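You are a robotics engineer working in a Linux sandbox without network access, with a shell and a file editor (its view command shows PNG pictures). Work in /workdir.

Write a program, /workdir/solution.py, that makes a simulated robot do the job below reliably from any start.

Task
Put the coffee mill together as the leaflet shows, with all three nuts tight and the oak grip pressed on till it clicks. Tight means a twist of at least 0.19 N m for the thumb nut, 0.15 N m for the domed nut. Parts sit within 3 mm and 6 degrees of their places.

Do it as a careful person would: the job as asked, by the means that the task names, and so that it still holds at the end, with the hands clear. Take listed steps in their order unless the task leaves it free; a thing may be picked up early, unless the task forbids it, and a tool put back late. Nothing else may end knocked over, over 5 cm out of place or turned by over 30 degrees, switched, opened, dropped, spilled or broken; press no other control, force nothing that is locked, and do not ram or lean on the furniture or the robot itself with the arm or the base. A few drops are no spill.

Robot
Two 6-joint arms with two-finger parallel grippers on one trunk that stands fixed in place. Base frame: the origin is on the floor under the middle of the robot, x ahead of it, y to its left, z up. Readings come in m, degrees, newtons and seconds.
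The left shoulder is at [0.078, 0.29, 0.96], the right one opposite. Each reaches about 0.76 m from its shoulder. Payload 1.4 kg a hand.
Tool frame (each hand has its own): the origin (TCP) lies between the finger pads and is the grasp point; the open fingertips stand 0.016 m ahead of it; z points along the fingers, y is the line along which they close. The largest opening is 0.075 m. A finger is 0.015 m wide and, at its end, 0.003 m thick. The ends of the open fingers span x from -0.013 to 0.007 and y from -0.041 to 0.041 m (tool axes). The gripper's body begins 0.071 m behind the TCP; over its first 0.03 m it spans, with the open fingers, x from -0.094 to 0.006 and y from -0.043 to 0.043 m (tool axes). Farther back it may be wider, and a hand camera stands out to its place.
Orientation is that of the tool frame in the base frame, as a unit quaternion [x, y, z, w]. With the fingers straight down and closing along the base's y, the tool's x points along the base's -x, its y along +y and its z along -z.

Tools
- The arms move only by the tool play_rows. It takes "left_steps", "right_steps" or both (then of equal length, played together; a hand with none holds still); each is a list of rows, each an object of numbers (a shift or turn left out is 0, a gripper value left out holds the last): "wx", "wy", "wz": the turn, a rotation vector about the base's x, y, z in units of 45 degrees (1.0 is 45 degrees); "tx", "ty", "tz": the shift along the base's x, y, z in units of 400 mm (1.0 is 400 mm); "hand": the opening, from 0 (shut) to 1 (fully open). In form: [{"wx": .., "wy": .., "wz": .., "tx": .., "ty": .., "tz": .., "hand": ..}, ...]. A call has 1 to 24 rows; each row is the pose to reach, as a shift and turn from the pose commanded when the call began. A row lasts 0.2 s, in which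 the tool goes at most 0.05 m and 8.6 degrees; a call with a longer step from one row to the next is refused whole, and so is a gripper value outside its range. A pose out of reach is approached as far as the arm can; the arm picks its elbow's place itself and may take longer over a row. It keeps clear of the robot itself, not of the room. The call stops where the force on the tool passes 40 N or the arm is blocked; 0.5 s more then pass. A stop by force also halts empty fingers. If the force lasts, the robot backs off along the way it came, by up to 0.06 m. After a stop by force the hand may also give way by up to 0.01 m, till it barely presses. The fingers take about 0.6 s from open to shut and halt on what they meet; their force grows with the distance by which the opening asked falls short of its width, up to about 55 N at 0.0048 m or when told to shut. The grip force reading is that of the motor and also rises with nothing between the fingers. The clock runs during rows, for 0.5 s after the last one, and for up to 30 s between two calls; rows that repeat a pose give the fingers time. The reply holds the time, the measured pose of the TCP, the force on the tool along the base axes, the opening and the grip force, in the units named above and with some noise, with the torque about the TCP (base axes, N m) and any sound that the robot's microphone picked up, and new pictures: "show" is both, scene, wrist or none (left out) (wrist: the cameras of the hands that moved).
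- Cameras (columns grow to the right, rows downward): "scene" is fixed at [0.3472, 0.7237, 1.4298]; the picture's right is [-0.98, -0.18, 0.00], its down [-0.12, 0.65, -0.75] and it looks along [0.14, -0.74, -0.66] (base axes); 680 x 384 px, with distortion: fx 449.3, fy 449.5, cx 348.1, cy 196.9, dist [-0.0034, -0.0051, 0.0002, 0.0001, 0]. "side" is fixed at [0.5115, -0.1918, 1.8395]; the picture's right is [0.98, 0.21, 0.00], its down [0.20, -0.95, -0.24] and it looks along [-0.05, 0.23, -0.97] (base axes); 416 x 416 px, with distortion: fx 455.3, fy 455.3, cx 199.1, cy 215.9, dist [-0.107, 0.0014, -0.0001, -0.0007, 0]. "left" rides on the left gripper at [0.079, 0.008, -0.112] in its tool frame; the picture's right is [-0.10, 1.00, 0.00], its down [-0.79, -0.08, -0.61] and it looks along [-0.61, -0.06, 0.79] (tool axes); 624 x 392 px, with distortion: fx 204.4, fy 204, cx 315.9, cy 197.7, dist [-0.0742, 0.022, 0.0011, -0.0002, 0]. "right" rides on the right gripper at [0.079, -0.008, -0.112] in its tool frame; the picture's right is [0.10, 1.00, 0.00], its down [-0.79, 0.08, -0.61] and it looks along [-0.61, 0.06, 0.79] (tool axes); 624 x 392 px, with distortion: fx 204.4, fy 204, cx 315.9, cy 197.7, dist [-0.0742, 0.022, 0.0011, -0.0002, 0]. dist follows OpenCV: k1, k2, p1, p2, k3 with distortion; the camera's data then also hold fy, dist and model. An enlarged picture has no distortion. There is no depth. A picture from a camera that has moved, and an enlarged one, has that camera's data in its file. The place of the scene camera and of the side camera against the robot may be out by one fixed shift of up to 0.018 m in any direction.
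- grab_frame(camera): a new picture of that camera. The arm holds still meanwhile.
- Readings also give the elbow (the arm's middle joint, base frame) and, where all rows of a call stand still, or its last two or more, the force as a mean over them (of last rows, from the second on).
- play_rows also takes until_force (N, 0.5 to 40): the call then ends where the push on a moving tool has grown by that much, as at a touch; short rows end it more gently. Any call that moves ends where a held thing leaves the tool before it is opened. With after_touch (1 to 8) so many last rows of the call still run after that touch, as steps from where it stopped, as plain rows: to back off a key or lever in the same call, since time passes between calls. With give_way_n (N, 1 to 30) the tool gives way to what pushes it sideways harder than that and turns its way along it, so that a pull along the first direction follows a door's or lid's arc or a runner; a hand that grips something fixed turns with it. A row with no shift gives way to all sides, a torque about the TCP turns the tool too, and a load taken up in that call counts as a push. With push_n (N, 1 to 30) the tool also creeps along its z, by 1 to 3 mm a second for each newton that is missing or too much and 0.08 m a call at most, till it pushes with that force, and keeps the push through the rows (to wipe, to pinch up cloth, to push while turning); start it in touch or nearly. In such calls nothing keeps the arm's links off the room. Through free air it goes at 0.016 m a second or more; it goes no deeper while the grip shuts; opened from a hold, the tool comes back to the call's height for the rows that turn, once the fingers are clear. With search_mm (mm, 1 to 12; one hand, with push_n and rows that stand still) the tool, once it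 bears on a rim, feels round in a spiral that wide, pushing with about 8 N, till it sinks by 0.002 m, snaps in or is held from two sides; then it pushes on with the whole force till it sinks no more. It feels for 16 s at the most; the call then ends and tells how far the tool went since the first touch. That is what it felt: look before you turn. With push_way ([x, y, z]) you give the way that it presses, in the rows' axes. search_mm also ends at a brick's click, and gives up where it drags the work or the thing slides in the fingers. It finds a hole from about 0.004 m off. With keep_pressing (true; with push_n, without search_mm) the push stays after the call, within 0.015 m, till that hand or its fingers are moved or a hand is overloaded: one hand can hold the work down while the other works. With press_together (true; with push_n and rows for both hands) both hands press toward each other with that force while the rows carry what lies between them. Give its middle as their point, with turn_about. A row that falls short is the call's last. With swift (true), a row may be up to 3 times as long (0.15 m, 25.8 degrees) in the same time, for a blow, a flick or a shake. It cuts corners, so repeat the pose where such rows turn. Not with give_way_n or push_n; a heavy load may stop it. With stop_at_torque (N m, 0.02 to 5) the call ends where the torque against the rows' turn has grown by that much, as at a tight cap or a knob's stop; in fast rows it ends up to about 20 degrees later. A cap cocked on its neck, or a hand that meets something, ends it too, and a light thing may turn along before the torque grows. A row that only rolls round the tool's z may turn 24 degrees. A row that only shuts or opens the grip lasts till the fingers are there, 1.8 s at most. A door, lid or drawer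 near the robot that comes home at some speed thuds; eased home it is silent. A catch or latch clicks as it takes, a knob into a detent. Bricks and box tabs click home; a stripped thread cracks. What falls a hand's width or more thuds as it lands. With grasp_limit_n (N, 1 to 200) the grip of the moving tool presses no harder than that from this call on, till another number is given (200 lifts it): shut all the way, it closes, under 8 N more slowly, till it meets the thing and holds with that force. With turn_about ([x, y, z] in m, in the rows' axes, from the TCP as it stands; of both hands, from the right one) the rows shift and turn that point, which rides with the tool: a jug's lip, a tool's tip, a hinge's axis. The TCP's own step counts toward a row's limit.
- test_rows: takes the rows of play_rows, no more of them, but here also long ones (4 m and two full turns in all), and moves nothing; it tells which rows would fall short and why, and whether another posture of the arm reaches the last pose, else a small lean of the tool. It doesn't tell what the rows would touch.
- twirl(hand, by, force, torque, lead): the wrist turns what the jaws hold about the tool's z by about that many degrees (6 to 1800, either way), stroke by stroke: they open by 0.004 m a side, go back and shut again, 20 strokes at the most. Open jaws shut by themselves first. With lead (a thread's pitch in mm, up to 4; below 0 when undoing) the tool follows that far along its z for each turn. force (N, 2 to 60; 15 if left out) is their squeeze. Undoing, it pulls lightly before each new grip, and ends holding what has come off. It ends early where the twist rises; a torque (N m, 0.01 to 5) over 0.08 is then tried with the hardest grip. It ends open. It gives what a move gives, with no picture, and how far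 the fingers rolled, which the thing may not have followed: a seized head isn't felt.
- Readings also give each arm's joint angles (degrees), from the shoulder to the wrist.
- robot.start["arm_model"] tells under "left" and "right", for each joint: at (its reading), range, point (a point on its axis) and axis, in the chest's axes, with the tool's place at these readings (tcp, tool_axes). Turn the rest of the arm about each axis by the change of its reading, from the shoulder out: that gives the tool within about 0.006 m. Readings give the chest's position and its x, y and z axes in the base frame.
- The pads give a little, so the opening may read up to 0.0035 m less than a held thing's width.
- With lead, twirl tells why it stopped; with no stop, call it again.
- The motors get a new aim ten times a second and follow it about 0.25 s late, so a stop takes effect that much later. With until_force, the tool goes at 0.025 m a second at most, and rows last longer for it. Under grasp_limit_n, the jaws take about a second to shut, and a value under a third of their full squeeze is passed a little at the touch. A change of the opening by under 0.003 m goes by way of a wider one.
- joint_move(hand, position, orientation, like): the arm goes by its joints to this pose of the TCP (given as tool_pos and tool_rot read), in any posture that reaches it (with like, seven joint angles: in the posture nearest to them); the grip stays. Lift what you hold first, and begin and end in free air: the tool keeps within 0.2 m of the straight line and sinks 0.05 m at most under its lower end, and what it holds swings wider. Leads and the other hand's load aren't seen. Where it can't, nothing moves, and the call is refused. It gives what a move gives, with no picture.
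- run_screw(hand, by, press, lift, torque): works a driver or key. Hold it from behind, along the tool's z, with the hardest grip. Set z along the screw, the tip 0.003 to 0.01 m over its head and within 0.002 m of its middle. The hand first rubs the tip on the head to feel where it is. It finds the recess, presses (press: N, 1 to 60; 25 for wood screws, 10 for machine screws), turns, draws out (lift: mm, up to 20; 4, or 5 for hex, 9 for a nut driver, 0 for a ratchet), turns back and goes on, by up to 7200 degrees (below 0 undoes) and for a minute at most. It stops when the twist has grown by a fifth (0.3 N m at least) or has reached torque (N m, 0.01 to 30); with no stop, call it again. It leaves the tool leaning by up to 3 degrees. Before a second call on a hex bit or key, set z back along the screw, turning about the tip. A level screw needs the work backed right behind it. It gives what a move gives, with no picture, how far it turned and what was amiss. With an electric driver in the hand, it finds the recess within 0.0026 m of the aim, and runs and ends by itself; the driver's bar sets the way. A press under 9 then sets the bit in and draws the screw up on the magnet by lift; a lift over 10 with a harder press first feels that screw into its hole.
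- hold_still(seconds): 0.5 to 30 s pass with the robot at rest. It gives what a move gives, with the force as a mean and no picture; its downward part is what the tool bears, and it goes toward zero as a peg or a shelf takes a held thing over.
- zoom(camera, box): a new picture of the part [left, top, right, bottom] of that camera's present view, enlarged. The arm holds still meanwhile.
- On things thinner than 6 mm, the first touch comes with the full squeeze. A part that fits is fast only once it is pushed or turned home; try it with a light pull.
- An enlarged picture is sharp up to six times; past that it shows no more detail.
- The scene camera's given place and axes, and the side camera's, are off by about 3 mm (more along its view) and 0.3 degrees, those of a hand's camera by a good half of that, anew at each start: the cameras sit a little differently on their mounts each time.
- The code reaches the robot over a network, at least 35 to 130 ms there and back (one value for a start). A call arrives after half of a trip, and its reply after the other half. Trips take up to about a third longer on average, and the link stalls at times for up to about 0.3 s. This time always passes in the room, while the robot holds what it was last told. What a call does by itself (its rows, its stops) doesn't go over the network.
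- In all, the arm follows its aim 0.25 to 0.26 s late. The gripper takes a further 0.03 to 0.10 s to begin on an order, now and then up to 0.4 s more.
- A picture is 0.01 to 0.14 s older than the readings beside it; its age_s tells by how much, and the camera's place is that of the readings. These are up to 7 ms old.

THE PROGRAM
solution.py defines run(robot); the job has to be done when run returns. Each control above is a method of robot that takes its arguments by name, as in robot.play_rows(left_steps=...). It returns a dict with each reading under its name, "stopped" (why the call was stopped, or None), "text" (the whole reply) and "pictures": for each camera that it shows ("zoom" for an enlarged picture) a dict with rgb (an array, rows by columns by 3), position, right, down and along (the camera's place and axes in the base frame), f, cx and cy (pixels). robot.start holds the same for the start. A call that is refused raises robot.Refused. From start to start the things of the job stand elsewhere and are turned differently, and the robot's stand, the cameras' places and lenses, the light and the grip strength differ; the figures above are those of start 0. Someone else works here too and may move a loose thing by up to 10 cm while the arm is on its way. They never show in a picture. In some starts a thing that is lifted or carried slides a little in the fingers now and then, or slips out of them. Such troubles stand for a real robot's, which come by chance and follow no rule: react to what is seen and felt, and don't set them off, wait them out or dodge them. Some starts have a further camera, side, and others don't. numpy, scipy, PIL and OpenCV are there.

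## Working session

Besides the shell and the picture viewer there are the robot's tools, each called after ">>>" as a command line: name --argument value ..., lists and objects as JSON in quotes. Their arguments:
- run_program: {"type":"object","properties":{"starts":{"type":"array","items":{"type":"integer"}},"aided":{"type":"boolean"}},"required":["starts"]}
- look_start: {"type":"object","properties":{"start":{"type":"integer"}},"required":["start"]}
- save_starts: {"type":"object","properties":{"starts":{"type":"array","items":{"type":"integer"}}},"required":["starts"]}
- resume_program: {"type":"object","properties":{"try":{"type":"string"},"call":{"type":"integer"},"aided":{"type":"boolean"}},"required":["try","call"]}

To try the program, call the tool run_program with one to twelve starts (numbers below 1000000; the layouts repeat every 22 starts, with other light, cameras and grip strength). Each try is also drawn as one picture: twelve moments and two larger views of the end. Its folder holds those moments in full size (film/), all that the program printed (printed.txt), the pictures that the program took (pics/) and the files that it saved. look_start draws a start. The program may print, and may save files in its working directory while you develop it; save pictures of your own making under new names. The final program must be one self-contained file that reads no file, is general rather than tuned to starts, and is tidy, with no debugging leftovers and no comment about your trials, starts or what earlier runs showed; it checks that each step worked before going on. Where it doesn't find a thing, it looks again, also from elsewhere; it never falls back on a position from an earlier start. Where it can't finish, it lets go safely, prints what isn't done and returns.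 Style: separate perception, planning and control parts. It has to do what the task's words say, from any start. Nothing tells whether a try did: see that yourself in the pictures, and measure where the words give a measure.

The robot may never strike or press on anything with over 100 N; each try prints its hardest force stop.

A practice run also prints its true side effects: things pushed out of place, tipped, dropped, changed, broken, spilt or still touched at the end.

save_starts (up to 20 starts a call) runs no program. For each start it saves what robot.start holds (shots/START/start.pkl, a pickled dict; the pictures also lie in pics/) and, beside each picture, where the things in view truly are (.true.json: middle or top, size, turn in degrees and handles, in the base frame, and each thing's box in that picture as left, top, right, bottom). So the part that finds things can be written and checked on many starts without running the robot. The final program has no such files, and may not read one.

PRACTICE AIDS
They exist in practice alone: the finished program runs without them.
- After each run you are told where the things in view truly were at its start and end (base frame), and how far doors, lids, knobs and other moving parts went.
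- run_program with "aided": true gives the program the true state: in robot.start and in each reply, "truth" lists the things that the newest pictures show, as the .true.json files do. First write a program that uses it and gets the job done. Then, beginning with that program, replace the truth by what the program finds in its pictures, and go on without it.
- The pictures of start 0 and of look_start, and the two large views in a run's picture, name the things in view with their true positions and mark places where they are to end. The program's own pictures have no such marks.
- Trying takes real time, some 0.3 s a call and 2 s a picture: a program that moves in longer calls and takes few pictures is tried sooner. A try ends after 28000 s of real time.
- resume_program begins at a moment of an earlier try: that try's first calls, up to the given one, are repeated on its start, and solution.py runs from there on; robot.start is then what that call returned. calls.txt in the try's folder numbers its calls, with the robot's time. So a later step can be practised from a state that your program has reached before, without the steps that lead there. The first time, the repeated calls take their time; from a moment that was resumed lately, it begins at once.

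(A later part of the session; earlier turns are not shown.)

```bash
cd /workdir; cat src/g_plan.py
```

```text
from f_detect import *


# ======================================================================================
# Planning
# ======================================================================================

SPARE = 12 * MM
NEVER = np.inf
PARK = (-35, -5, 88, 82, 0, 0)


@cache
def hand_skin(opening_mm):
    parts = [*gripper(Pose(), opening_mm * MM), Body(CAMERA, Pose())]
    return np.concatenate([body.pose(body.shape.skin) for body in parts])


class Relief:
    """How high things stand over each cell of the table, widened by a tight and by a loose margin."""

    def __init__(self, scene, bodies):
        self.heights = scene.strange.copy()
        for body in bodies:
            for solid in body.shape.solids:
                corners = body.pose(solid)
                FLOOR.paint(self.heights, corners, corners[:, 2].max())
        self.tight, self.loose = cv2.dilate(self.heights, disc(1)), cv2.dilate(self.heights, disc(5))

    def room(self, points):
        """The least height of the points above the tight relief, and above what the loose one adds to the table."""
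        cells = FLOOR.index(points)
        loose = self.loose[cells]
        return (points[:, 2] - self.tight[cells]).min(), np.where(loose > TABLE + MM, points[:, 2] - loose, 1).min()


def limbs(arm, q):
    """Points along the underside of the forearm and the wrist."""
    _, points, axes = arm.model.chain(q + arm.calibration.bend(q))
    line = np.concatenate([np.linspace(points[2], points[3], 16), np.linspace(points[3], points[4], 6)])
    return arm.calibration.foot(np.concatenate([line + k * axes[2] - 0.045 * UP for k in (-0.035, -0.012, 0.012, 0.035)]))


def posture(arm, tool):
    """The joints for a tool pose and the cost of that posture."""
    q = arm.calibration.joints(tool)
    if q is None:
        return None, NEVER
    margin = np.minimum(q - arm.model.low, arm.model.high - q).min() / DEG
    if margin < 2.5 or q[2] < 19 * DEG:
        return None, NEVER
    return q, 0.4 * np.exp(-margin / 4) + max(0.0, 1 - q[2] / (55 * DEG)) ** 2 * 4 + 0.03 * q[5] ** 2


def rate(arm, tool, opening, relief, shifts=()):
    """The cost of having the hand at a pose, from which it must also reach by the shifts."""
    q, cost = posture(arm, tool)
    for shift in shifts:
        if cost < NEVER:
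            cost += 0.5 * posture(arm, tool.moved(shift))[1]
    if cost == NEVER:
        return NEVER
    tight, loose = relief.room(np.r_[tool(hand_skin(round(opening / MM))), limbs(arm, q)])
    return NEVER if tight < MM else cost + 0.8 * np.clip(1 - loose / (8 * MM), 0, 1)


def standoff(body, tool):
    """The shift back along the fingers that takes them clear above a body."""
    rise = body.pose(body.shape.corners)[:, 2].max() - tool([0, 0, 0.017])[2] + 0.018
    return -tool.R[:, 2] * np.clip(rise / max(-tool.R[2, 2], 0.5), 0.04, 0.1)


def lifted(arm, q, level, skin):
    """Joints on the way from q until the skin lies above the level: straight up, then by shoulder and elbow."""
    path, tool = [q], arm.calibration.tool(q)
    straight = True
    while arm.calibration.tool(path[-1])(skin)[:, 2].min() < level and len(path) < 40:
        higher = posture(arm, tool.moved(UP * 0.015 * len(path)))[0] if straight else None
        straight = higher is not None and higher[2] > 32 * DEG
        rearing = np.clip(np.array([-15, 70]) * DEG - path[-1][1:3], -2.5 * DEG, 1.5 * DEG)
        path.append(higher if straight else path[-1] + np.r_[0, rearing, 0, 0, 0])
    return path


def route(arm, goal, opening, relief, load, least):
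    """Joints on a low way that takes the hand, and the load's points in its frame, clear over everything."""
    skin = hand_skin(round(opening / MM))
    skin = skin if load is None else np.r_[skin, load]
    for level in TABLE + np.arange(least, 0.34, 0.03):
        up, down = lifted(arm, arm.q, level, skin), lifted(arm, goal, level, skin)
        across = arm.between(up[-1], down[-1], 0.012)
        for i, q in enumerate(across):
            tight, loose = relief.room(np.r_[arm.calibration.tool(q)(skin), limbs(arm, q)])
            if min(tight, loose) < (0.014 if 0 < i < len(across) - 2 else 0.006):
                break
        else:
            return up[:0:-2][::-1] + down[:0:-2] + [goal]
    raise Trouble("the arm finds no free way")


def turning(foot, azimuth):
    """The tool's pose round a nut with its foot there."""
    return Pose(foot + 0.0195 * UP, tool_turn(azimuth))


def longest_run(flags):
    """The slice of the longest unbroken row of true flags."""
    runs = ndimage.find_objects(ndimage.label(flags)[0])
    return max((run for run, in runs), key=lambda run: run.stop - run.start, default=slice(0, 0))


class Move:
    """An arm takes a thing by a grasp at one of its like poses and brings it to an end pose.

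    With a grasp of no width, it draws the thing there under a fingertip."""

    def __init__(self, cost=NEVER, arm=None, thing=None, grasp=None, start=None, end=None):
        self.cost, self.arm, self.thing, self.grasp, self.start, self.end = cost, arm, thing, grasp, start, end


def cheapest(moves):
    return min((move for move in moves if move.cost < NEVER), key=lambda move: move.cost, default=Move())


class Planner:
    """Chooses arms, grasps and places."""

    LANE, TAKEN = 1, 2
    DRAWER_OUT, DRAWER_IN = Pose([0, -0.1855, LEDGE * MM]), Pose([0, -0.102, LEDGE * MM])

    def __init__(self, scene, arms):
        self.scene, self.arms = scene, arms
        self.shunned, self.site = [], None
        self.reserved = np.zeros(FLOOR.shape, np.uint8)

    def relief(self, *left_out):
        return Relief(self.scene, self.scene.without(*left_out))

    def fixed(self):
        """The things that cannot be put aside."""
        return [thing for thing in self.scene.things if thing in self.scene.mill or thing.kind in (RACK, SPINDLE)]

    def box_site(self):
        return self.site or self.scene.box.pose

    def seat_of(self, thing):
        return next(seat for seat in SEATS if seat.kind is thing.kind and seat not in self.scene.seated)

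    def later(self, thing, crowded):
        """The relief when a thing's turn comes, with or without the loose parts that are still there then."""
        turn = max(k for k, seat in enumerate(SEATS) if seat.kind is thing.kind)
        fitted = [seat for seat in SEATS[:turn] if seat.kind is not thing.kind]
        mill = [Body(BOX.shape, self.box_site())] + [Body(seat.kind.shape, self.box_site() @ seat.pose) for seat in fitted]
        left = [other for other in self.scene.loose() if other is not thing and all(other.kind is not seat.kind for seat in fitted)]
        return Relief(self.scene, mill + [other for other in left if crowded or other.kind in (RACK, SPINDLE)])

    def dislike(self, arm, tool):
        """How often an arm has failed near this pose."""
        return sum(other is arm and norm(tool.p - pose.p) < 0.02 and np.abs(tool.R - pose.R).max() < 0.2 for other, pose in self.shunned)

    def taking(self, arm, thing, grasp, pose, relief):
        """The best of the like poses at which to take or leave a thing that stands at the pose."""
        moves = []
        for like in thing.kind.alike(pose):
            tool = like @ grasp.tool
            if tool.R[2, 2] < -0.4 and abs(tool.R[2, 1]) < (0.55 if thing.kind is HOPPER else 0.13 + grasp.rough * 0.2):
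                shifts = standoff(Body(thing.shape, pose), tool), 0.03 * UP
                cost = rate(arm, tool, grasp.width + SPARE, relief, shifts) + 1.2 * (1 + tool.R[2, 2])
                moves.append(Move(cost + grasp.cost + self.dislike(arm, tool), arm, thing, grasp, like))
        return cheapest(moves)

    def takings(self, thing, relief):
        if any(0.007 < other.pose.p[2] - thing.pose.p[2] < 0.03 and norm((other.centre - thing.centre)[:2]) < thing.shape.radius
               for other in self.scene.loose() if other.shape.radius < 0.025 > thing.shape.radius - 0.01):
            return []
        moves = [self.taking(arm, thing, grasp, thing.pose, relief) for arm in self.arms for grasp in thing.kind.grasps]
        return sorted((move for move in moves if move.cost < NEVER), key=lambda move: move.cost)

    def places(self, seat, box):
        """The upright like poses of a seat. The crank goes on as the spindle's square stands."""
        if seat.kind is CRANK and SEATS[2] in self.scene.seated:
            return SPINDLE.alike(box @ seat.pose @ upright((0, 0, 0), (self.scene.box.pose.inv() @ self.scene.first(SPINDLE).pose).yaw))
        return seat.kind.alike(box @ seat.pose)[:seat.kind.turns]

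    def seating(self, arm, grasp, seat, relief, box):
        """The best of the like poses at which to leave a part in its seat."""
        if seat.kind is DRAWER:
            tool = box @ self.DRAWER_IN @ grasp.tool
            out = box.R @ (self.DRAWER_OUT.p - self.DRAWER_IN.p)
            cost = rate(arm, tool, grasp.width + 8 * MM, relief, [-0.05 * tool.R[:, 2], out + 0.03 * UP])
            if cost < NEVER:
                cost += rate(arm, tool.moved(out), grasp.width, relief) / 2 + 3 * (1 + tool.R[2, 2]) + self.dislike(arm, tool)
            return Move(cost, arm, grasp=grasp, end=box @ self.DRAWER_IN)
        moves = []
        for like in self.places(seat, box):
            tool = like.moved((seat.rest - seat.pose.p[2]) * UP) @ grasp.tool
            if tool.R[2, 2] > -0.4:
                continue
            rise = (seat.over + 0.014 - seat.rest) * UP
            cost = rate(arm, tool, grasp.width + 8 * MM, relief, [rise, standoff(Body(seat.kind.shape, like), tool)])
            moves.append(Move(2 * cost + 3 * (1 + tool.R[2, 2]) + self.dislike(arm, tool), arm, grasp=grasp, end=like))
        return cheapest(moves)

    def seatings(self, seat, relief, box=None):
        moves = [self.seating(arm, grasp, seat, relief, box or self.scene.box.pose)
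                 for arm in self.arms for grasp in seat.kind.grasps if not grasp.rough]
        return sorted((move for move in moves if move.cost < NEVER), key=lambda move: move.cost)

    def direct(self, thing, pose, seatings, relief):
        """The best move that brings a thing from the pose into its seat without putting it down."""
        best = Move()
        for seating in seatings:
            if seating.cost >= best.cost:
                break
            move = self.taking(seating.arm, thing, seating.grasp, pose, relief)
            move.cost, move.end = move.cost + seating.cost, seating.end
            best = cheapest([best, move])
        return best

    def space(self, relief, reserved=0):
        """How far each cell lies from anything that stands on the table, from its edge, or from reserved cells."""
        free = self.scene.top & (relief.heights < TABLE + MM) & (reserved == 0)
        return cv2.distanceTransform(free.astype(np.uint8), cv2.DIST_L2, 5) * FLOOR.cell

    def spots(self, thing, rests, relief, reserved, toward):
        """Free places on the table for a thing, the handiest first: the poses that it may have at each."""
        space = self.space(relief, reserved)
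        edge = cv2.distanceTransform(self.scene.top.astype(np.uint8), cv2.DIST_L2, 5) * FLOOR.cell
        half = np.ptp(rests[-1](thing.shape.corners), axis=0)[:2] / 2
        rows, columns = np.mgrid[:FLOOR.shape[0]:8, :FLOOR.shape[1]:8].reshape(2, -1)
        places, gap = FLOOR.place(rows, columns), space[rows, columns] - half.min()
        away = np.linalg.norm(places - toward.model.base[:2], axis=1)
        liking = (np.abs(away - 0.36) / 0.1 + np.linalg.norm(places - thing.pose.p[:2], axis=1) / 0.25
                  + np.exp(-(gap - half.max() + half.min()) / 0.03) + 3 * np.exp(-(edge[rows, columns] - half.min()) / 0.04))
        chosen = []
        for i in np.argsort(liking):
            if gap[i] < 0.012 or places[i, 0] < 0.2 or any(norm(places[i] - other) < 0.04 for other in chosen):
                continue
            poses = [upright([*places[i], TABLE], yaw) @ rest for rest in rests
                     for yaw in np.arange(0, 2 * np.pi / (1 if rest.tilt else thing.kind.turns) - 1e-6, np.pi / 6)]
            poses = [pose for pose in poses if space[FLOOR.index(pose(thing.shape.skin[::3]))].min() > 0.01]
            if poses:
                chosen.append(places[i])
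                yield poses

    def onward(self, thing, pose, seatings, later):
        """The cost of seating a thing from a pose; where that takes further moves, a guess."""
        cost = self.direct(thing, pose, seatings[:12], later).cost
        if pose.tilt < 0.1 or thing.kind is SPINDLE:
            return min(cost, 8 + 10 * norm(pose.p[:2] - seatings[0].arm.model.base[:2]))
        raising = [grasp for grasp in thing.kind.grasps if grasp.tool.R[2, 2] < -0.6]
        return min(cost, 20, 12 + cheapest(self.taking(arm, thing, grasp, pose, later) for arm in self.arms for grasp in raising).cost)

    def staging(self, thing, takings, relief, reserved=0, drop=2 * MM):
        """The best move that puts a thing down elsewhere, counting the cost of seating it from there."""
        if not takings:
            return Move()
        later = self.later(thing, True)
        seatings = self.seatings(self.seat_of(thing), self.later(thing, False), self.box_site()) or takings
        standing, *fallen = thing.kind.rests
        rests = fallen if thing.kind is SPINDLE else [standing] + fallen * bool(abs(thing.pose.R[2, 2]) < 0.9)
        best, tried = Move(), 0
        reserved = (reserved | self.reserved) & (self.TAKEN if thing.kind is DRAWER else self.TAKEN | self.LANE)
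        for poses in islice(self.spots(thing, rests, relief, reserved, seatings[0].arm), 60):
            for pose in poses:
                first = Move()
                for taking in takings:
                    if taking.cost < first.cost:
                        leaving = self.taking(taking.arm, thing, taking.grasp, pose.moved(drop * UP), relief)
                        first = cheapest([first, Move(taking.cost + leaving.cost, taking.arm, thing, taking.grasp, taking.start, leaving.start)])
                if first.cost < best.cost:
                    onward = self.onward(thing, pose, seatings, later)
                    idle = onward > 8 and first.arm.load is None and norm(pose(thing.shape.centre) - thing.centre) < 0.04
                    first.cost += NEVER if idle else onward
                    best = cheapest([best, first])
            tried += best.cost < NEVER
            if tried > (3 if best.cost < 8 else 12):
                break
        return best

    def raking(self, thing, relief):
        """The best stroke by which a fingertip, pressed on a thing, draws it nearer."""
        skin = thing.pose(thing.shape.skin[::2])
        holds = thing.pose(np.array(HOLDS[thing.kind]) * MM) if thing.kind in HOLDS else [[*thing.centre[:2], skin[:, 2].max()]]
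        space = cv2.distanceTransform((relief.heights < skin[:, 2].min() + MM).astype(np.uint8), cv2.DIST_L2, 5) * FLOOR.cell
        tips = np.array([(x, y, 0.016) for x in (-0.007, 0.0055) for y in (-0.003, 0.003)])
        best = Move()
        for arm, hold in product(self.arms, np.array(holds)):
            out = np.arctan2(*(hold - arm.model.base)[1::-1])
            shifts = []
            for way, length in product(np.arange(-75, 76, 15) * DEG, (0.025, 0.05, 0.08)):
                shift = -length * heading(out + way)
                if min(space[FLOOR.index(skin + share * shift)].min() for share in (0.3, 0.6, 1)) > 0.003:
                    off = 1 - self.scene.top[FLOOR.index(skin + shift)].mean()
                    shifts.append((3 - 30 * length * np.cos(way) + off + 3 * norm(hold - arm.model.base), shift))
            for aside, lean, roll in np.array([*product((-24, -12, 0, 12, 24), range(30, 76, 4), (-100, -70, 70, 100))]) * DEG:
                R = tool_turn(out + aside, lean) @ rot_z(roll)
                tool = Pose(hold - R @ tips[(tips @ R[2]).argmin()], R)
                start = rate(arm, tool, 0, relief, [0.025 * UP, 0.003 * heading(out)]) + lean
                for cost, shift in sorted(shifts, key=lambda pair: pair[0]):
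                    if start + cost >= best.cost:
                        break
                    if all(rate(arm, tool.moved(share * shift), 0, relief) < NEVER for share in (1, 0.5)):
                        best = Move(start + cost, arm, thing, Grasp(thing.pose.inv() @ tool, 0), thing.pose, thing.pose.moved(shift))
        return best

    def shifting(self, thing, relief, reserved=0):
        """The best move that brings a thing to a handier place."""
        move = self.staging(thing, self.takings(thing, relief), relief, reserved)
        return move if move.arm or thing.kind is SPINDLE else self.raking(thing, relief)

    def setting_down(self, arm):
        """The best way to be rid of what an arm holds."""
        held = Move(0, arm, arm.load, Grasp(arm.hold.inv(), arm.opening + MM, rough=True))
        moves = (self.staging(arm.load, [held], self.relief(arm.load), drop=drop) for drop in (0.002, 0.008, 0.02))
        return next((move for move in moves if move.arm), Move())

    def trace(self, move):
        """The cells that the hand needs low over the table to start a move, and that a drawn thing passes."""
        cells = np.zeros(FLOOR.shape, np.uint8)
        for pose in (move.start, move.end) if move.grasp.width == 0 else (move.start,):
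            points = (pose @ move.grasp.tool)(hand_skin(round((move.grasp.width + SPARE) / MM)))
            cells[FLOOR.index(points[points[:, 2] < TABLE + 0.052])] = self.TAKEN
            FLOOR.paint(cells, np.r_[move.start(move.thing.shape.corners), pose(move.thing.shape.corners)], self.TAKEN)
        return cv2.dilate(cells, disc(4))

    def next_move(self, seat):
        """The move that brings a part nearer to this seat, and whether it ends there."""
        things = self.scene.loose(seat.kind)
        seatings = self.seatings(seat, self.relief(*things))
        if not seatings:
            raise Trouble(f"no arm reaches the place of the {seat.kind.name}")
        reliefs = [self.relief(thing) for thing in things]
        move = cheapest(self.direct(thing, thing.pose, seatings, relief) for thing, relief in zip(things, reliefs))
        if move.cost > seatings[0].cost + (NEVER if move.arm and seat.kind is SPINDLE else 2.5):
            other = cheapest(self.staging(thing, self.takings(thing, relief), relief) for thing, relief in zip(things, reliefs))
            if other.cost + 1.5 < move.cost:
                return other, False
        return move, True

    def lookout(self, arm, busy):
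        """Joints from which an arm's camera sees the mill from the side, clear of the busy arm."""
        mill = self.scene.box.pose.p
        taken = np.linspace(busy.model.base, mill, 10)
        best = NEVER, None
        for azimuth in range(PARK[0], 51, 5):
            wrist = arm.model.chain(arm.station([azimuth, *PARK[1:]]))[1][4] - 0.04 * UP
            facing = np.arctan2(*(mill - wrist)[1::-1])
            apart = np.linalg.norm((taken - wrist)[:, :2], axis=1)
            for aside in range(-30, 31, 15):
                q, cost = posture(arm, Pose(wrist, tool_turn(facing + aside * DEG, 48 * DEG)) @ Pose(arm.model.TOOL))
                cost += abs(aside) / 60 + abs(apart[-1] - 0.48) / 0.05 + max(0.0, 0.33 - apart.min()) / 0.01
                best = min(best, (cost, q), key=lambda option: option[0])
        return best[1]

    def lift_off(self, thing):
        """The shifts that raise a thing from the table, and first draw it out if it lies under the chest."""
        skin = thing.pose(thing.shape.skin)
        short = CHEST.shape.corners[:, 0].max() + 0.012 - skin[:, 0].min()
        if short < 0:
            return [0.03 * UP]
        taken = Relief(self.scene, self.scene.without(thing)).heights > np.maximum(self.scene.strange, TABLE + MM)
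        space = cv2.distanceTransform((~taken).astype(np.uint8), cv2.DIST_L2, 5) * FLOOR.cell
        shifts = [heading(a) * short / np.cos(a) + 0.003 * UP for a in np.arange(-70, 71, 10) * DEG]
        shift = max(shifts, key=lambda shift: min(space[FLOOR.index(skin + shift)].min(), 0.01) - 0.03 * norm(shift))
        return [0.003 * UP, shift, shift + 0.03 * UP]

    def pushing(self, box, relief):
        """The best way to push the drawer home with shut fingers."""
        home = box @ SEATS[0].pose
        out = box.R @ [0, -0.05, 0]
        return cheapest(Move(rate(arm, home @ push.tool, 0, relief, [out, out + 0.05 * UP]) + 2 * (1 + push.tool.R[2, 2]), arm, grasp=push)
                        for arm in self.arms for push in DRAWER_PUSHES)

    def stroke(self, nut, relief):
        """The arm and the widest range of azimuths through which it can turn a nut at this pose."""
        options = []
        for arm in self.arms:
            azimuths = np.arctan2(*(nut.p - arm.model.base)[1::-1]) + np.arange(100, -101, -10) * DEG
            free = [rate(arm, turning(nut.p, azimuth), 0.034, relief, [0.012 * UP]) < 3 for azimuth in azimuths]
            options.append((arm, azimuths[longest_run(free)]))
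        return max(options, key=lambda option: len(option[1]))

    def bracing(self, arm, turner, azimuths):
        """Where an arm's shut fingers bar the crank's way, and the azimuths that this leaves to the hand on the domed nut."""
        box, crank = self.scene.box.pose, self.scene.first(CRANK)
        relief, posts = self.relief(crank), []
        home = np.arctan2(*(arm.model.base - box.p)[1::-1])
        for way, aside, lean, roll in np.array([*product(range(-80, 81, 20), (-40, -20, 0, 20, 40), (40, 52, 64, 76), (-90, -60, 0, 60, 90))]) * DEG:
            tips = box([0, 0, SHOULDER * MM - 0.004]) + 0.072 * heading(home + way)
            tool = Pose(tips, tool_turn(home + way + np.pi + aside, lean) @ rot_z(roll)) @ Pose([0, 0, -0.016])
            cost = rate(arm, tool, 0, relief, [-0.06 * tool.R[:, 2]])
            posts.append(Move(cost + 0.5 * abs(aside) + 0.5 * np.cos(lean), arm, end=tool))
        tools = [turning(box([0, 0, SPINDLE_TIP * MM - 0.01]), azimuth) for azimuth in azimuths]
        swept = [KDTree(np.r_[tool(hand_skin(36)), limbs(turner, turner.calibration.joints(tool))]) for tool in tools]
        best, left = Move(), []
        for post in sorted(posts, key=lambda post: post.cost):
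            if post.cost >= best.cost:
                break
            points = np.r_[post.end(hand_skin(0)[::3]), limbs(arm, arm.calibration.joints(post.end))]
            low = crank.pose.local(points[points[:, 2] < box.p[2] + 0.23])
            if np.linalg.norm(low[:, :2] - np.clip(low[:, :2], 0, [0.097, 0]), axis=1).min() < 0.02:
                continue
            run = longest_run([tree.query(points, distance_upper_bound=0.025)[0].min() > 0.025 for tree in swept])
            post.cost += (len(azimuths) - len(azimuths[run])) / 5
            if len(azimuths[run]) > 7 and post.cost < best.cost:
                best, left = post, azimuths[run]
        return best, left

    def dragging(self, goal, others):
        """The best grasp by which to slide the box to the goal from among other things."""
        box, moves = self.scene.box, []
        bare = Relief(self.scene, [thing for thing in self.scene.things if thing.kind in (RACK, SPINDLE)])
        relief = Relief(self.scene, others + [Body(STUD_PAIR, box.pose)])
        step = box.pose.step_to(goal)
        for arm in self.arms:
            for grasp in BOX.grasps:
                move = self.taking(arm, box, grasp, box.pose, relief)
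                for share in (0.25, 0.5, 0.75, 1.0):
                    if move.cost < NEVER:
                        tool = box.pose.nudged(step * share) @ grasp.tool
                        move.cost += rate(arm, tool, grasp.width + SPARE, bare, [-0.04 * tool.R[:, 2]]) / 4
                move.end = goal
                moves.append(move)
        return cheapest(moves)

    def slide(self, goal):
        """The poses that the box passes on its way to the goal."""
        start = self.scene.box.pose
        step = start.step_to(goal)
        return [start.nudged(step * share) for share in np.linspace(0, 1, 2 + int(abs(step[5]) / 0.2 + norm(step[:3]) / 0.03))]

    def swept(self, goal, grid=FLOOR):
        """The cells that the box takes on its way to the goal, and the lane that its drawer then needs."""
        cells, poses = np.zeros(grid.shape, np.uint8), self.slide(goal)
        for k, pose in enumerate(poses):
            margin = 0.079 + 0.012 * (k > 0 and norm(poses[0].step_to(goal)) > 0.01)
            grid.paint(cells, pose([(x, y, 0) for x in (-margin, margin) for y in (-margin, margin)]), self.TAKEN)
        grid.paint(cells, goal([(x, y, 0) for x in (-0.062, 0.062) for y in (-0.225, 0)]), self.LANE)
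        return cells

    def passes(self, goal, points):
        """Whether the box gets to the goal, and its drawer into it, clear of the points."""
        gaps = [np.abs(pose.local(points)[:, :2]).max(1).min() for pose in self.slide(goal)]
        lane = np.abs(goal.local(points)[:, :2] - [0, -0.11]) < [0.066, 0.12]
        return min(gaps) > min(gaps[0] - MM, 0.095) and not lane.all(1).any()

    def in_the_way(self, cells, grid=FLOOR):
        return [thing for thing in self.scene.loose() if cells[grid.index(thing.pose(thing.shape.skin[::3]))].any()]

    def workable(self, goal):
        """The cost of fitting the drawer and turning the nuts with the box at the goal."""
        fixed = [thing for thing in self.scene.loose() if thing.kind is RACK] + [Body(BOX.shape, goal)]
        relief = Relief(self.scene, fixed)
        cost = cheapest(self.seatings(SEATS[0], relief, goal)).cost + self.pushing(goal, relief).cost
        if cost < NEVER:
            relief = Relief(self.scene, fixed + [Body(SPINDLE.shape, goal @ SEATS[2].pose)])
            for seat in SEATS:
                if seat.kind in (NUT, DOME):
                    span = len(self.stroke(goal @ seat.pose, relief)[1])
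                    cost += NEVER if span < 11 else (21 - span) / 15
        return cost

    def clearing(self, goal):
        """The cost of getting the drawer out of the box's way to the goal."""
        cells, drawers = self.swept(goal) & self.TAKEN, self.scene.loose(DRAWER)
        if not drawers or drawers[0] not in self.in_the_way(cells):
            return 0.0
        self.site, relief = goal, self.relief(*drawers)
        move = self.staging(drawers[0], self.takings(drawers[0], relief), relief, cells)
        self.site = None
        return min(move.cost, 20) / 5

    def work_place(self):
        """The move that slides the box to where the arms can work on it, past as few parts as may be."""
        scene, start = self.scene, self.scene.box.pose
        coarse = Grid(FLOOR.low, FLOOR.high, 4 * FLOOR.cell)
        high = (Relief(scene, scene.loose(RACK)).heights > TABLE + MM).astype(np.uint8)
        held = np.pad(FLOOR.place(*np.nonzero(high - cv2.erode(high, disc(1)))), ((0, 0), (0, 1)), constant_values=TABLE)
        off = ~scene.top[::4, ::4]
        bases = np.array([arm.model.base[:2] for arm in self.arms])
        places = [start.p[:2]] + [(x, y) for x in np.arange(0.26, 0.47, 0.02) for y in np.arange(-0.36, 0.37, 0.03)]
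        options = []
        for place in places:
            near, far = np.sort(np.linalg.norm(bases - place, axis=1))
            if 0.29 < near < 0.4 and far < 0.68:
                for turn in np.arange(-180, 180, 15) * DEG:
                    goal = upright([*place, TABLE], start.yaw + turn)
                    cells = self.swept(goal, coarse)
                    foot = coarse.index(goal([(x, y, 0) for x in (-0.07, 0, 0.07) for y in (-0.07, 0, 0.07)]))
                    if not off[foot].any() and off[cells == self.TAKEN].mean() < 0.12 and self.passes(goal, held):
                        cost = (0.5 * len(self.in_the_way(cells, coarse)) + 0.5 * abs(turn) + 3 * norm(goal.p - start.p)
                                + 6 * max(0.0, far - 0.5) + 12 * max(0.0, near - 0.36))
                        options.append((cost, goal))
        moves = []
        for cost, goal in sorted(options, key=lambda option: option[0]):
            if cost > cheapest(moves).cost + 0.5 or len(moves) > 14:
                break
            cost += self.workable(goal)
            if cost < cheapest(moves).cost + 1.5:
                move = self.dragging(goal, self.fixed()[1:]) if norm(start.step_to(goal)) > 0.01 else Move(-0.5, end=goal)
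                move.cost += cost
                if move.cost < NEVER:
                    moves.append(move)
        best = Move()
        for move in sorted(moves, key=lambda move: move.cost):
            if move.cost + 0.5 < best.cost:
                move.cost += self.clearing(move.end)
                best = cheapest([best, move])
        return best
```

```bash
cd /workdir; cat src/f_detect.py src/d_vision.py
```

```text
from e_calib import *


# ======================================================================================
# Perception: the table and what stands on it
# ======================================================================================

class Grid:
    """Square cells over a part of the table: rows run along x, columns along y."""

    def __init__(self, low, high, cell):
        self.low, self.high, self.cell = np.array(low, float), np.array(high, float), cell
        self.shape = tuple(np.ceil((np.array(high) - low) / cell).astype(int))

    def index(self, points):
        cells = np.rint((points[..., :2] - self.low) / self.cell).astype(int)
        return np.clip(cells[..., 0], 0, self.shape[0] - 1), np.clip(cells[..., 1], 0, self.shape[1] - 1)

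    def place(self, row, column):
        return self.low + self.cell * np.stack([row, column], -1)

    def paint(self, image, points, value):
        """Raise the image to the value over the convex hull of the points."""
        cells = np.stack(self.index(points), -1)
        (a, b), (c, d) = cells.min(0), cells.max(0) + 1
        mask = np.zeros((c - a, d - b), np.uint8)
        cv2.fillConvexPoly(mask, cv2.convexHull((cells - [a, b])[:, ::-1].astype(np.int32)), 1)
        np.maximum(image[a:c, b:d], value, out=image[a:c, b:d], where=mask > 0)

    def rectify(self, view, image, height):
        """An image of the view as it lies on the level plane at that height; zero outside of it."""
        K = np.array([[view.f, 0, view.centre[0]], [0, view.f, view.centre[1]], [0, 0, 1]])
        H = K @ view.pose.R.T @ np.c_[[0, self.cell, 0], [self.cell, 0, 0], [*self.low, height] - view.pose.p]
        flat = cv2.warpPerspective(image, H, self.shape[::-1], flags=cv2.INTER_LINEAR | cv2.WARP_INVERSE_MAP)
        rows, columns = np.ogrid[:self.shape[0], :self.shape[1]]
        flat[H[2, 0] * columns + H[2, 1] * rows + H[2, 2] < 0.05] = 0
        return flat


FLOOR = Grid((0.0, -0.7), (1.0, 0.8), 2 * MM)
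BENCH = Grid((0.1, -0.62), (0.88, 0.62), 1.5 * MM)


def disc(radius):
    return cv2.getStructuringElement(cv2.MORPH_ELLIPSE, (2 * radius + 1,) * 2)


def tint(rgb):
    """Colour without brightness, and brightness, as logarithms."""
    r, g, b = np.moveaxis(np.log(np.asarray(rgb, np.float32) + 6), -1, 0)
    return np.stack([r - g, b - g, g], -1)


class Layers:
    """The mean of the edges that many views show, as they lie on level planes over a grid.

    An edge stays sharp only on the plane at its own height."""

    HEIGHTS = np.r_[0:60:4, LID] * MM

    def __init__(self, views, grid):
        self.grid = grid
        sums = np.zeros((len(self.HEIGHTS), *grid.shape, 3), np.float32)
        for view in views:
            self.add(view, sums)
        self.fields = {1: [layer[..., :2] / (layer[..., 2:] + 0.05) for layer in sums]}

    def add(self, view, sums):
        grid, eye, drop = self.grid, view.pose.p[:2], view.pose.p[2] - TABLE
        rays = view.rays(view.size * np.array([*product((0, 0.5, 1), repeat=2)]))
        shown = eye + drop * rays[:, :2] / np.maximum(-rays[:, 2:], 0.5)
        low, high = np.maximum(shown.min(0), grid.low - 0.1), np.minimum(shown.max(0), grid.high + 0.1)
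        if (high - low).min() < 0.03:
            return
        own = Grid(low, high, grid.cell)
        free = cv2.erode(own.rectify(view, free_mask(view), TABLE), disc(2), borderValue=0) == 255
        sharp = view.f * drop / (((own.place(*np.indices(own.shape)) - eye) ** 2).sum(-1) + drop ** 2)
        weight = (free * np.minimum(sharp / 700, 1) ** 2).astype(np.float32)[..., None]
        edges = np.dstack([edge_field(own.rectify(view, view.rgb, TABLE)) * weight, weight])
        for layer, height in zip(sums, self.HEIGHTS):
            k = drop / (drop - height)
            (a, c), (b, d) = grid.index(eye + (np.array([low, high]) - eye) / k)
            row, column = (eye + k * (grid.place(a, b) - eye) - low) / grid.cell
            if a < c and b < d:
                layer[a:c, b:d] += cv2.warpAffine(edges, np.array([[k, 0, column], [0, k, row]]), (d - b, c - a),
                                                  flags=cv2.INTER_LINEAR | cv2.WARP_INVERSE_MAP)

    def coarse(self, k):
        if k not in self.fields:
            self.fields[k] = [cv2.GaussianBlur(field, (0, 0), 0.45 * k)[::k, ::k].copy() for field in self.fields[1]]
        return self.fields[k]

    def level_edges(self, body):
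        """A body's level edges as seen from all round, and the plane that each lies on."""
        found = []
        for a in np.arange(7) * 2 * np.pi / 7:
            eye = 0.17 * heading(a) + 0.3 * UP
            rows = body.contour(eye)
            found.append(rows[(np.abs(rows[:, 5]) < 0.3) & ~body.shape.hides(body.pose.local(rows[:, :3]), body.pose.local(eye))])
        rows = np.concatenate(found)
        apart = np.abs(rows[:, 2:3] - self.HEIGHTS)
        near = apart.min(1) < 4 * MM
        return rows[near], apart.argmin(1)[near]

    def matches(self, body, turns, count):
        """The likeliest poses of a body, which is given at the origin and looks the same in so many turns."""
        rows, planes = self.level_edges(body)
        radius = np.linalg.norm(rows[:, :2], axis=1).max()
        k = 1 + int(radius / 0.04) * (turns < Kind.ROUND)
        cell, fields = k * self.grid.cell, self.coarse(k)
        half = int(radius / cell) + 2
        steps = 1 if turns == Kind.ROUND else int(2 * np.pi / turns * radius / cell / 2) + 1
        best, yaws = np.zeros((2, *fields[0].shape[:2]), np.float32)
        for yaw in np.arange(steps) / steps * 2 * np.pi / turns:
            pixels = (rows[:, :3] @ rot_z(yaw).T)[:, 1::-1] / cell + half
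            twice = 2 * (np.arctan2(rows[:, 4], rows[:, 3]) + yaw)
            values = np.c_[np.cos(twice), -np.sin(twice)] * rows[:, 6:] / rows[:, 6].sum()
            score = sum(cv2.matchTemplate(fields[i], splat(pixels[planes == i], values[planes == i], (2 * half,) * 2), cv2.TM_CCORR)
                        for i in np.unique(planes) if rows[planes == i, 6].sum() > 0.04 * rows[:, 6].sum())
            score = np.pad(score, half)
            yaws[score > best] = yaw
            np.maximum(best, score, out=best)
        peaks = np.argwhere((best == cv2.dilate(best, disc(5))) & (best > 0))
        peaks = peaks[np.argsort(-best[tuple(peaks.T)])[:count]]
        return [upright([*self.grid.place(k * row, k * column), TABLE], yaws[row, column]) @ body.pose for row, column in peaks]


def best_views(views, body, others, count):
    """The views that show a body largest and least hidden, each from another place."""
    points = body.pose(body.shape.skin[::len(body.shape.skin) // 20 + 1])
    sizes = [view.scale(body.centre) * view.inside(view.project(points), 2).mean() ** 2 for view in views]
    worth = [(sizes[i] * views[i].sees(points, others).mean() ** 2, views[i]) for i in np.argsort(sizes)[-4 * count:] if sizes[i]]
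    chosen = []
    for size, view in sorted(worth, key=lambda pair: -pair[0]):
        if size > 200 and all(norm(view.pose.p - other.pose.p) > 0.01 for other in chosen):
            chosen.append(view)
    return chosen[:count]


def off_colour(points, colour, views, bodies):
    """By how many usual errors the colour at some points differs from a tint. Hidden points tell nothing."""
    tints = []
    for view in views:
        x, y = np.rint(view.project(points[view.sees(points, bodies)])).astype(int).T
        tints.append(tint(view.rgb[y, x]))
    tints = np.concatenate(tints)
    usual = np.array([0.055, 0.05, 0.22]) + abs(colour[1]) * np.array([0.08, 0.15, 0])
    return norm((np.median(tints, axis=0) - colour) / usual) if len(tints) > 8 else 2.5


def overlap(thing, other):
    """Whether two things would fill much of the same room."""
    small, large = sorted((thing, other), key=lambda thing: thing.shape.radius)
    points = large.pose.local(small.pose(small.shape.skin))
    corners = large.shape.corners
    return ((points > corners.min(0) + 2 * MM) & (points < corners.max(0) - 2 * MM)).all(1).mean() > 0.3


class Finder:
    """Finds parts in a set of views: the layers suggest places, the views themselves judge them.

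    The doubt (mm) is that of the table's height as the views see it. Parts are expected on its top."""

    def __init__(self, views, grid, doubt, top):
        self.views, self.layers, self.doubt, self.top = views, Layers(views, grid), doubt, top

    def guesses(self, kind, known):
        standing, *fallen = kind.rests
        if kind is SPINDLE:
            poses = [rack.pose @ hole for rack in known if rack.kind is RACK for hole in RACK_HOLES]
        else:
            poses = self.layers.matches(Body(kind.shape, standing), Kind.ROUND if kind is RING else kind.turns, 3 if kind is BOX else 12)
        if kind.shape.radius < 0.025:
            poses += self.layers.matches(Body(kind.shape, standing.moved(0.012 * UP)), kind.turns, 5)
        for rest in fallen:
            poses += self.layers.matches(Body(kind.shape, rest), 1, 5)
        return poses

    def judge(self, thing, known):
        """Fit a thing to the views, also in the turns that are easily mistaken. Returns how well it is borne out."""
        kind, shape = thing.kind, thing.shape
        if any(overlap(thing, other) for other in known):
            return 0.0
        near = [CHEST] + [other for other in known if norm(other.centre - thing.centre) < 0.25]
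        views = best_views(self.views, thing, near, 10 if kind is BOX else 4)

        def colour_cost(pose):
            bodies = [Body(shape, pose), *near]
            cost = off_colour(pose(shape.skin[::len(shape.skin) // 150 + 1]), COLOURS[kind], views, bodies) ** 2
            return 0.015 * (cost + (off_colour(pose(FRONTS[kind]), BRASS, views, bodies) ** 2 if kind in FRONTS else 0))

        def rated(pose):
            fit = Fit([Body(shape, pose)], spread([3, 3, self.doubt], [1.5, 1.5, 4]), near).refine(views, 5, 3)
            return fit.merit - colour_cost(fit.pose), fit.pose

        if not views or colour_cost(thing.pose) > 0.5 + 0.5 * (kind in FRONTS):
            return 0.0
        merit, thing.pose = rated(thing.pose)
        if merit > 0.4 or kind in FRONTS:
            middle = Pose(shape.centre * (kind is CRANK))
            turns = {BOX: (0, 90, 180, 270), RING: range(0, 180, 12), CRANK: (0, 180)}.get(kind, ())
            merit, thing.pose = max([(merit, thing.pose)] + [
                rated(thing.pose @ middle @ upright((0, 0, 0), a * DEG) @ middle.inv()) for a in turns], key=lambda pair: pair[0])
        if kind is SPINDLE and thing.pose.tilt < 20 * DEG:
            return merit + 0.2
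        around = np.array([thing.centre + (shape.radius + 0.012) * heading(a) for a in np.arange(0, 360, 15) * DEG])
        return merit - 0.4 * max(0.0, 0.7 - self.top[FLOOR.index(around)].mean())

    def find(self, kinds, known):
        """A thing for each entry of the kinds, as far as they are found. They compete for their places."""
        things = [Thing(kind, pose) for kind in dict.fromkeys(kinds) for pose in self.guesses(kind, known)]
        for thing in things:
            thing.merit = self.judge(thing, known)
        self.all = things
        things = [thing for thing in things if thing.merit > (0.3 if thing.shape.radius > 0.04 else 0.5)]
        places, worth, claims = [], np.zeros((len(kinds), len(things))), {}
        for thing in sorted(things, key=lambda thing: -thing.merit):
            place = next((k for k, first in enumerate(places) if overlap(thing, first)), len(places))
            if place == len(places):
                places.append(thing)
            for slot, kind in enumerate(kinds):
                if kind is thing.kind and not worth[slot, place]:
                    worth[slot, place], claims[slot, place] = thing.merit, thing
        return [claims[pair] for pair in zip(*linear_sum_assignment(-worth ** 2)) if pair in claims]

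    def find_all(self, kinds, known=()):
        """The same, from the large kinds to the small ones, which then know what hides them."""
        found = []
        for group in ((BOX,), (DRAWER, RACK, HOPPER), (BRIDGE, CRANK, SPINDLE), (RING, WHEEL, GRIP, NUT, COLLAR, DOME, SPRING, SPACER)):
            found += self.find([kind for kind in kinds if kind in group], [*known, *found])
        return found


def table_top(views, things):
    """The cells of the floor grid on which the table's bare top shows, or a known thing stands."""
    seen, bare = np.zeros((2, *FLOOR.shape), np.float32)
    among = np.zeros(FLOOR.shape, np.uint8)
    FLOOR.paint(among, np.array([thing.pose.p for thing in things]), 1)
    for view in views:
        hidden = (FLOOR.rectify(view, free_mask(view), TABLE) < 255).astype(np.uint8)
        for thing in things:
            rays = thing.pose(thing.shape.corners) - view.pose.p
            FLOOR.paint(hidden, view.pose.p + rays * (TABLE - view.pose.p[2]) / rays[:, 2:], 1)
        free = cv2.dilate(hidden, disc(2)) == 0
        if among[free].sum() > 2000:
            colour = tint(FLOOR.rectify(view, cv2.blur(view.rgb, (3, 3)), TABLE))
            seen += free
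            bare += free & (np.abs(colour - np.median(colour[free & (among > 0)], axis=0)) < [0.11, 0.11, 0.7]).all(-1)
    top = ((bare > 0.45 * seen) | (among > seen)).astype(np.uint8)
    for thing in things:
        FLOOR.paint(top, thing.pose(thing.shape.corners), 1)
    return cv2.morphologyEx(cv2.morphologyEx(top, cv2.MORPH_CLOSE, disc(5)), cv2.MORPH_OPEN, disc(8)) > 0


def strange_heights(spots, things):
    """The heights of the chest, and of whatever else the spots show above the table."""
    heights = np.full(FLOOR.shape, TABLE, np.float32)
    spots = spots[(spots[:, 2] > TABLE + 0.015) & (spots[:, 0] > 0.3) & (spots[:, :2] < [0.99, 0.79]).all(1)]
    for thing in things:
        corners, local = thing.shape.corners, thing.pose.local(spots)
        spots = spots[((local < corners.min(0) - 0.02) | (local > corners.max(0) + 0.02)).any(1)]
    for spot in spots:
        near = spots[np.linalg.norm(spots - spot, axis=1) < 0.04]
        if len(near) > 2:
            FLOOR.paint(heights, near, np.median(near[:, 2]))
    heights = cv2.dilate(heights, disc(4))
    FLOOR.paint(heights, CHEST.shape.corners, CHEST.shape.corners[:, 2].max())
    return heights


class Scene:
    """What is known of the table: its things, and which of them have their seats in the mill so far."""

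    def __init__(self, things, top, strange):
        self.things, self.top, self.strange = [], top, strange
        self.seated = {}
        self.adopt(things)
        self.box = self.first(BOX)

    @property
    def mill(self):
        return [self.box, *self.seated.values()]

    def first(self, kind):
        return next(thing for thing in self.things if thing.kind is kind)

    def loose(self, kind=None):
        mill = self.mill
        return [thing for thing in self.things if thing not in mill and kind in (None, thing.kind)]

    def without(self, *things):
        return [thing for thing in self.things if thing not in things]

    def forget(self, thing):
        self.things = self.without(thing)
        self.seated = {seat: part for seat, part in self.seated.items() if part is not thing}

    def missing(self):
        """A kind for each part whose place is not known."""
        return [kind for kind in KINDS for _ in range(kind.count - sum(thing.kind is kind for thing in self.things))]

    def adopt(self, found):
        """Take in things that were found; of too many of a kind, the least sure ones go."""
        for thing in found:
            thing.pose = self.resting(thing)
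        ranked = sorted(self.things + found, key=lambda thing: -thing.merit)
        self.things = [thing for kind in KINDS for thing in [other for other in ranked if other.kind is kind][:kind.count]]

    @staticmethod
    def resting(thing):
        """The pose of a thing at rest, on the table or on what it was seen to stand on."""
        lowest = thing.pose(thing.shape.corners)[:, 2].min()
        if thing.kind is SPINDLE and thing.pose.tilt < 20 * DEG:
            return thing.kind.settled(thing.pose, TABLE + RACK_HOLES[0].p[2])
        return thing.kind.settled(thing.pose, lowest if lowest > TABLE + 7 * MM else TABLE)

    def move_mill(self, pose):
        change = pose @ self.box.pose.inv()
        for thing in self.mill:
            thing.pose = pose if thing is self.box else change @ thing.pose
from c_parts import *


# ======================================================================================
# Perception: pictures and the fitting of shapes to them
# ======================================================================================

def camera_pose(picture):
    u, _, vt = np.linalg.svd(np.column_stack([picture["right"], picture["down"], picture["along"]]))
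    return Pose(picture["position"], u @ vt)


class View:
    """A picture without distortion, the pose of its camera, and the bodies that ride with it."""

    def __init__(self, rgb, f, centre, pose, riders=()):
        self.rgb, self.f, self.centre, self.pose, self.riders = rgb, f, np.array(centre), pose, riders
        self.size = np.array(rgb.shape[1::-1])

    @classmethod
    def of(cls, picture, pose, riders=()):
        rgb, f, cx, cy = np.ascontiguousarray(picture["rgb"]), picture["f"], picture["cx"], picture["cy"]
        if np.any(picture.get("dist", 0)):
            K = np.array([[f, 0, cx], [0, picture.get("fy", f), cy], [0, 0, 1]])
            maps = cv2.initUndistortRectifyMap(K, np.array(picture["dist"], float), None,
                                               np.array([[f, 0, cx], [0, f, cy], [0, 0, 1]]), rgb.shape[1::-1], cv2.CV_32FC1)
            rgb = cv2.remap(rgb, *maps, cv2.INTER_CUBIC, borderMode=cv2.BORDER_REPLICATE)
        return cls(rgb, f, (cx, cy), pose, riders)

    def move_to(self, pose):
        change = pose @ self.pose.inv()
        self.pose, self.riders = pose, [Body(body.shape, change @ body.pose) for body in self.riders]

    def shrunk(self, k):
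        if k == 1:
            return self
        w, h = self.size // k
        rgb = cv2.resize(self.rgb[:h * k, :w * k], (w, h), interpolation=cv2.INTER_AREA)
        return View(rgb, self.f / k, (self.centre + 0.5) / k - 0.5, self.pose, self.riders)

    def project(self, points):
        c = self.pose.local(points)
        return c[..., :2] / np.maximum(c[..., 2:], 1e-3) * self.f + self.centre

    def rays(self, pixels):
        c = (np.asarray(pixels, float) - self.centre) / self.f
        return unit(np.concatenate([c, np.ones_like(c[..., :1])], -1)) @ self.pose.R.T

    def inside(self, pixels, margin=0):
        return ((pixels >= margin) & (pixels <= self.size - 1 - margin)).all(-1)

    def scale(self, point):
        """Pixels for a metre at that point."""
        return self.f / max(self.pose.local(point)[2], 0.02)

    def flow(self, points):
        """How the pixels move as the points do."""
        c = self.pose.local(points)
        depth = np.maximum(c[:, 2], 1e-3)[:, None, None]
        return self.f / depth * (self.pose.R.T[:2] - c[:, :2, None] / depth * self.pose.R.T[2])

    def sees(self, points, bodies):
        seen = self.inside(self.project(points), 2)
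        for body in [*self.riders, *bodies]:
            if seen.any():
                seen[seen] = ~body.shape.hides(body.pose.local(points[seen]), body.pose.local(self.pose.p))
        return seen

    def sample(self, pixels):
        pixels = pixels.astype(np.float32)
        return cv2.remap(self.rgb.astype(np.float32), pixels[..., 0], pixels[..., 1], cv2.INTER_CUBIC,
                         borderMode=cv2.BORDER_REPLICATE)

    @cached_property
    def field(self):
        return edge_field(self.rgb)


def edge_field(rgb):
    """The strength of the edges, levelled off, times the cosine and sine of twice their direction."""
    image = cv2.GaussianBlur(rgb.astype(np.float32), (0, 0), 0.7)
    gx, gy = cv2.Sobel(image, -1, 1, 0, scale=1 / 8), cv2.Sobel(image, -1, 0, 1, scale=1 / 8)
    add = np.ones((1, 3), np.float32)
    c, s = cv2.transform(gx * gx - gy * gy, add), cv2.transform(2 * gx * gy, add)
    return np.dstack([c, s]) / (cv2.magnitude(c, s) + 60)[..., None]


def splat(pixels, values, size):
    """An image with the values spread at the pixels."""
    image = np.zeros((size[1] + 1, size[0] + 1, values.shape[1]), np.float32)
    low = np.floor(pixels).astype(int)
    for step in ((0, 0), (0, 1), (1, 0), (1, 1)):
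        share = np.prod(1 - np.abs(pixels - low - step), axis=1)
        np.add.at(image, (low[:, 1] + step[1], low[:, 0] + step[0]), values * share[:, None])
    return image


class Outline:
    """The edge points of some bodies that a view shows."""

    def __init__(self, bodies, view, others=()):
        rows = np.concatenate([body.contour(view.pose.p) for body in bodies])
        rows = rows[view.sees(rows[:, :3], [*bodies, *others])]
        self.points, self.pixels, self.flow = rows[:, :3], view.project(rows[:, :3]), view.flow(rows[:, :3])
        along = np.einsum("nij,nj->ni", self.flow, rows[:, 3:6])
        length = np.linalg.norm(along, axis=1) / np.maximum(np.linalg.norm(self.flow, axis=(1, 2)), 1e-9)
        self.weight = rows[:, 6] * np.clip(2 * length, 0, 1)
        self.tangent = unit(along)
        self.normal = self.tangent[:, ::-1] * [1, -1]

    def template(self):
        x, y = self.normal.T
        return np.c_[x * x - y * y, 2 * x * y] * (self.weight / self.weight.sum())[:, None]

    def jacobian(self, pivot):
        """How far each point moves across its edge with a shift, and a turn about the pivot."""
        across = np.einsum("ni,nij->nj", self.normal, self.flow)
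        return np.c_[across, np.cross(self.points - pivot, across)]

    def peaks(self, view, reach):
        """Places and strengths of the edges that the picture shows across each point."""
        steps = np.arange(-reach - 1, reach + 1.1, 0.5)
        across = self.pixels[:, None] + steps[:, None] * self.normal[:, None]
        strips = view.sample(np.concatenate([across + k * self.tangent[:, None] for k in (-1.2, 0, 1.2)], 1))
        profile = strips.reshape(len(across), 3, len(steps), 3).mean(1)
        rise = np.linalg.norm(profile[:, 2:] - profile[:, :-2], axis=2)
        before, here, after = rise[:, :-2], rise[:, 1:-1], rise[:, 2:]
        peak = (here >= before) & (here > after)
        place = steps[2:-2] + 0.25 * (after - before) / np.maximum(2 * here - before - after, 1e-6)
        return np.where(peak, place, 1e3), np.where(peak, here ** 2 / (here ** 2 + 8.0 ** 2), 0)


def spread(shift, turn, R=np.eye(3), lever=(0, 0, 0)):
    """Covariance of a pose from its errors along (mm) and about (degrees) axes R, from which it lies at the lever."""
    cov = np.zeros((6, 6))
    cov[:3, :3] = R @ np.diag((np.ones(3) * shift * MM) ** 2) @ R.T
    cov[3:, 3:] = R @ np.diag((np.ones(3) * turn * DEG) ** 2) @ R.T
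    return carry(lever) @ cov @ carry(lever).T


class Fit:
    """The pose of a group of bodies, drawn from a first guess towards the edges in pictures.

    The quality is the share of the expected edges that were met."""

    def __init__(self, bodies, cov, others=()):
        self.guess = self.pose = bodies[0].pose
        self.members = [(body.shape, self.pose.inv() @ body.pose) for body in bodies]
        self.prior, self.cov, self.others = cov, cov, others
        self.quality = self.shown = 0.0

    @property
    def bodies(self):
        return [Body(shape, self.pose @ pose) for shape, pose in self.members]

    def slide(self, view):
        """Shift the outline over the picture to where it matches best."""
        outline = Outline(self.bodies, view, self.others)
        if outline.weight.sum() < 3:
            return self
        flow = view.flow(outline.points.mean(0)[None])[0]
        cov = flow @ self.prior[:3, :3] @ flow.T
        reach = int(3 * np.sqrt(np.linalg.eigvalsh(cov)[-1])) + 2
        low = np.floor(outline.pixels.min(0)).astype(int)
        size = np.ceil(outline.pixels.max(0)).astype(int) - low + 1
        field = cv2.copyMakeBorder(view.field, reach, reach + 2, reach, reach + 2, cv2.BORDER_CONSTANT)
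        field = field[low[1]:low[1] + size[1] + 1 + 2 * reach, low[0]:low[0] + size[0] + 1 + 2 * reach]
        score = cv2.matchTemplate(field, splat(outline.pixels - low, outline.template(), size), cv2.TM_CCORR)
        shifts = np.dstack(np.meshgrid(*[np.arange(-reach, reach + 1)] * 2))
        score = score - 0.008 * np.einsum("yxi,ij,yxj->yx", shifts, np.linalg.inv(cov + np.eye(2)), shifts)
        best = shifts[np.unravel_index(score.argmax(), score.shape)]
        self.pose = self.pose.moved(self.prior[:3, :3] @ flow.T @ np.linalg.solve(cov, best))
        return self

    def refine(self, views, reach=4, rounds=2):
        stiffness = np.linalg.inv(self.prior)
        for slack in np.geomspace(reach / 2, 0.9, rounds):
            outlines = [(Outline(self.bodies, view, self.others), view) for view in views]
            outlines = [(o, view) for o, view in outlines if o.weight.sum() > 2]
            if not outlines:
                self.quality = self.shown = 0.0
                return self
            J = np.concatenate([o.jacobian(self.pose.p) for o, _ in outlines])
            weight = np.concatenate([o.weight for o, _ in outlines])
            place, strength = (np.concatenate(x) for x in zip(*[o.peaks(view, reach) for o, view in outlines]))
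            trust = weight / weight.sum() * min(weight.sum(), 40) / 0.3 ** 2
            gone, step, rows = self.guess.step_to(self.pose), np.zeros(6), np.arange(len(J))
            for width in np.geomspace(slack, max(slack / 2, 0.7), 5):
                pull = strength / (1 + ((place - (J @ step)[:, None]) / width) ** 2) ** 2
                chosen = pull.argmax(1)
                w = trust * pull[rows, chosen]
                H = J.T * w @ J + stiffness
                step = np.linalg.solve(H, J.T @ (w * place[rows, chosen]) - stiffness @ gone)
            met = (strength * np.exp(-0.5 * (place - (J @ step)[:, None]) ** 2)).max(1)
            self.pose, self.cov = self.pose.nudged(step), np.linalg.inv(H)
            self.quality, self.shown = float(met @ weight / weight.sum()), float(weight.sum())
        return self

    @property
    def merit(self):
        gone = self.guess.step_to(self.pose)
        return self.quality - 0.004 * gone @ np.linalg.solve(self.prior, gone)

    def starts(self, scale):
        """Turns away from the guess that the prior allows and that would lead to other edges."""
        radius = self.bodies[0].shape.radius
        sizes, axes = np.linalg.eigh(self.prior[3:, 3:])
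        steps = [np.zeros(6)]
        for size, axis in zip(np.sqrt(sizes), axes.T):
            count = min(int(size * radius * scale / 1.5), 4)
            steps += [self.prior[:, 3:] @ axis / size * 2 * k / max(count, 1.3) for k in range(-count, count + 1) if k]
        return steps

    def locate(self, view):
        """Search a coarse copy of the picture, then refine in ever finer ones. Returns the best fit."""
        first = self.bodies[0]
        k = int(np.clip(first.shape.radius * view.scale(first.centre) / 35, 1, 4))
        levels = [view.shrunk(level) for level in sorted({k, max(k // 2, 1), 1}, reverse=True)]
        fits = []
        for step in self.starts(levels[0].scale(first.centre)):
            fit = copy(self)
            fit.pose = self.pose.nudged(step)
            fit.slide(levels[0])
            for level in levels:
                fit.refine([level])
            fits.append(fit)
        return max(fits, key=lambda fit: fit.merit)
```

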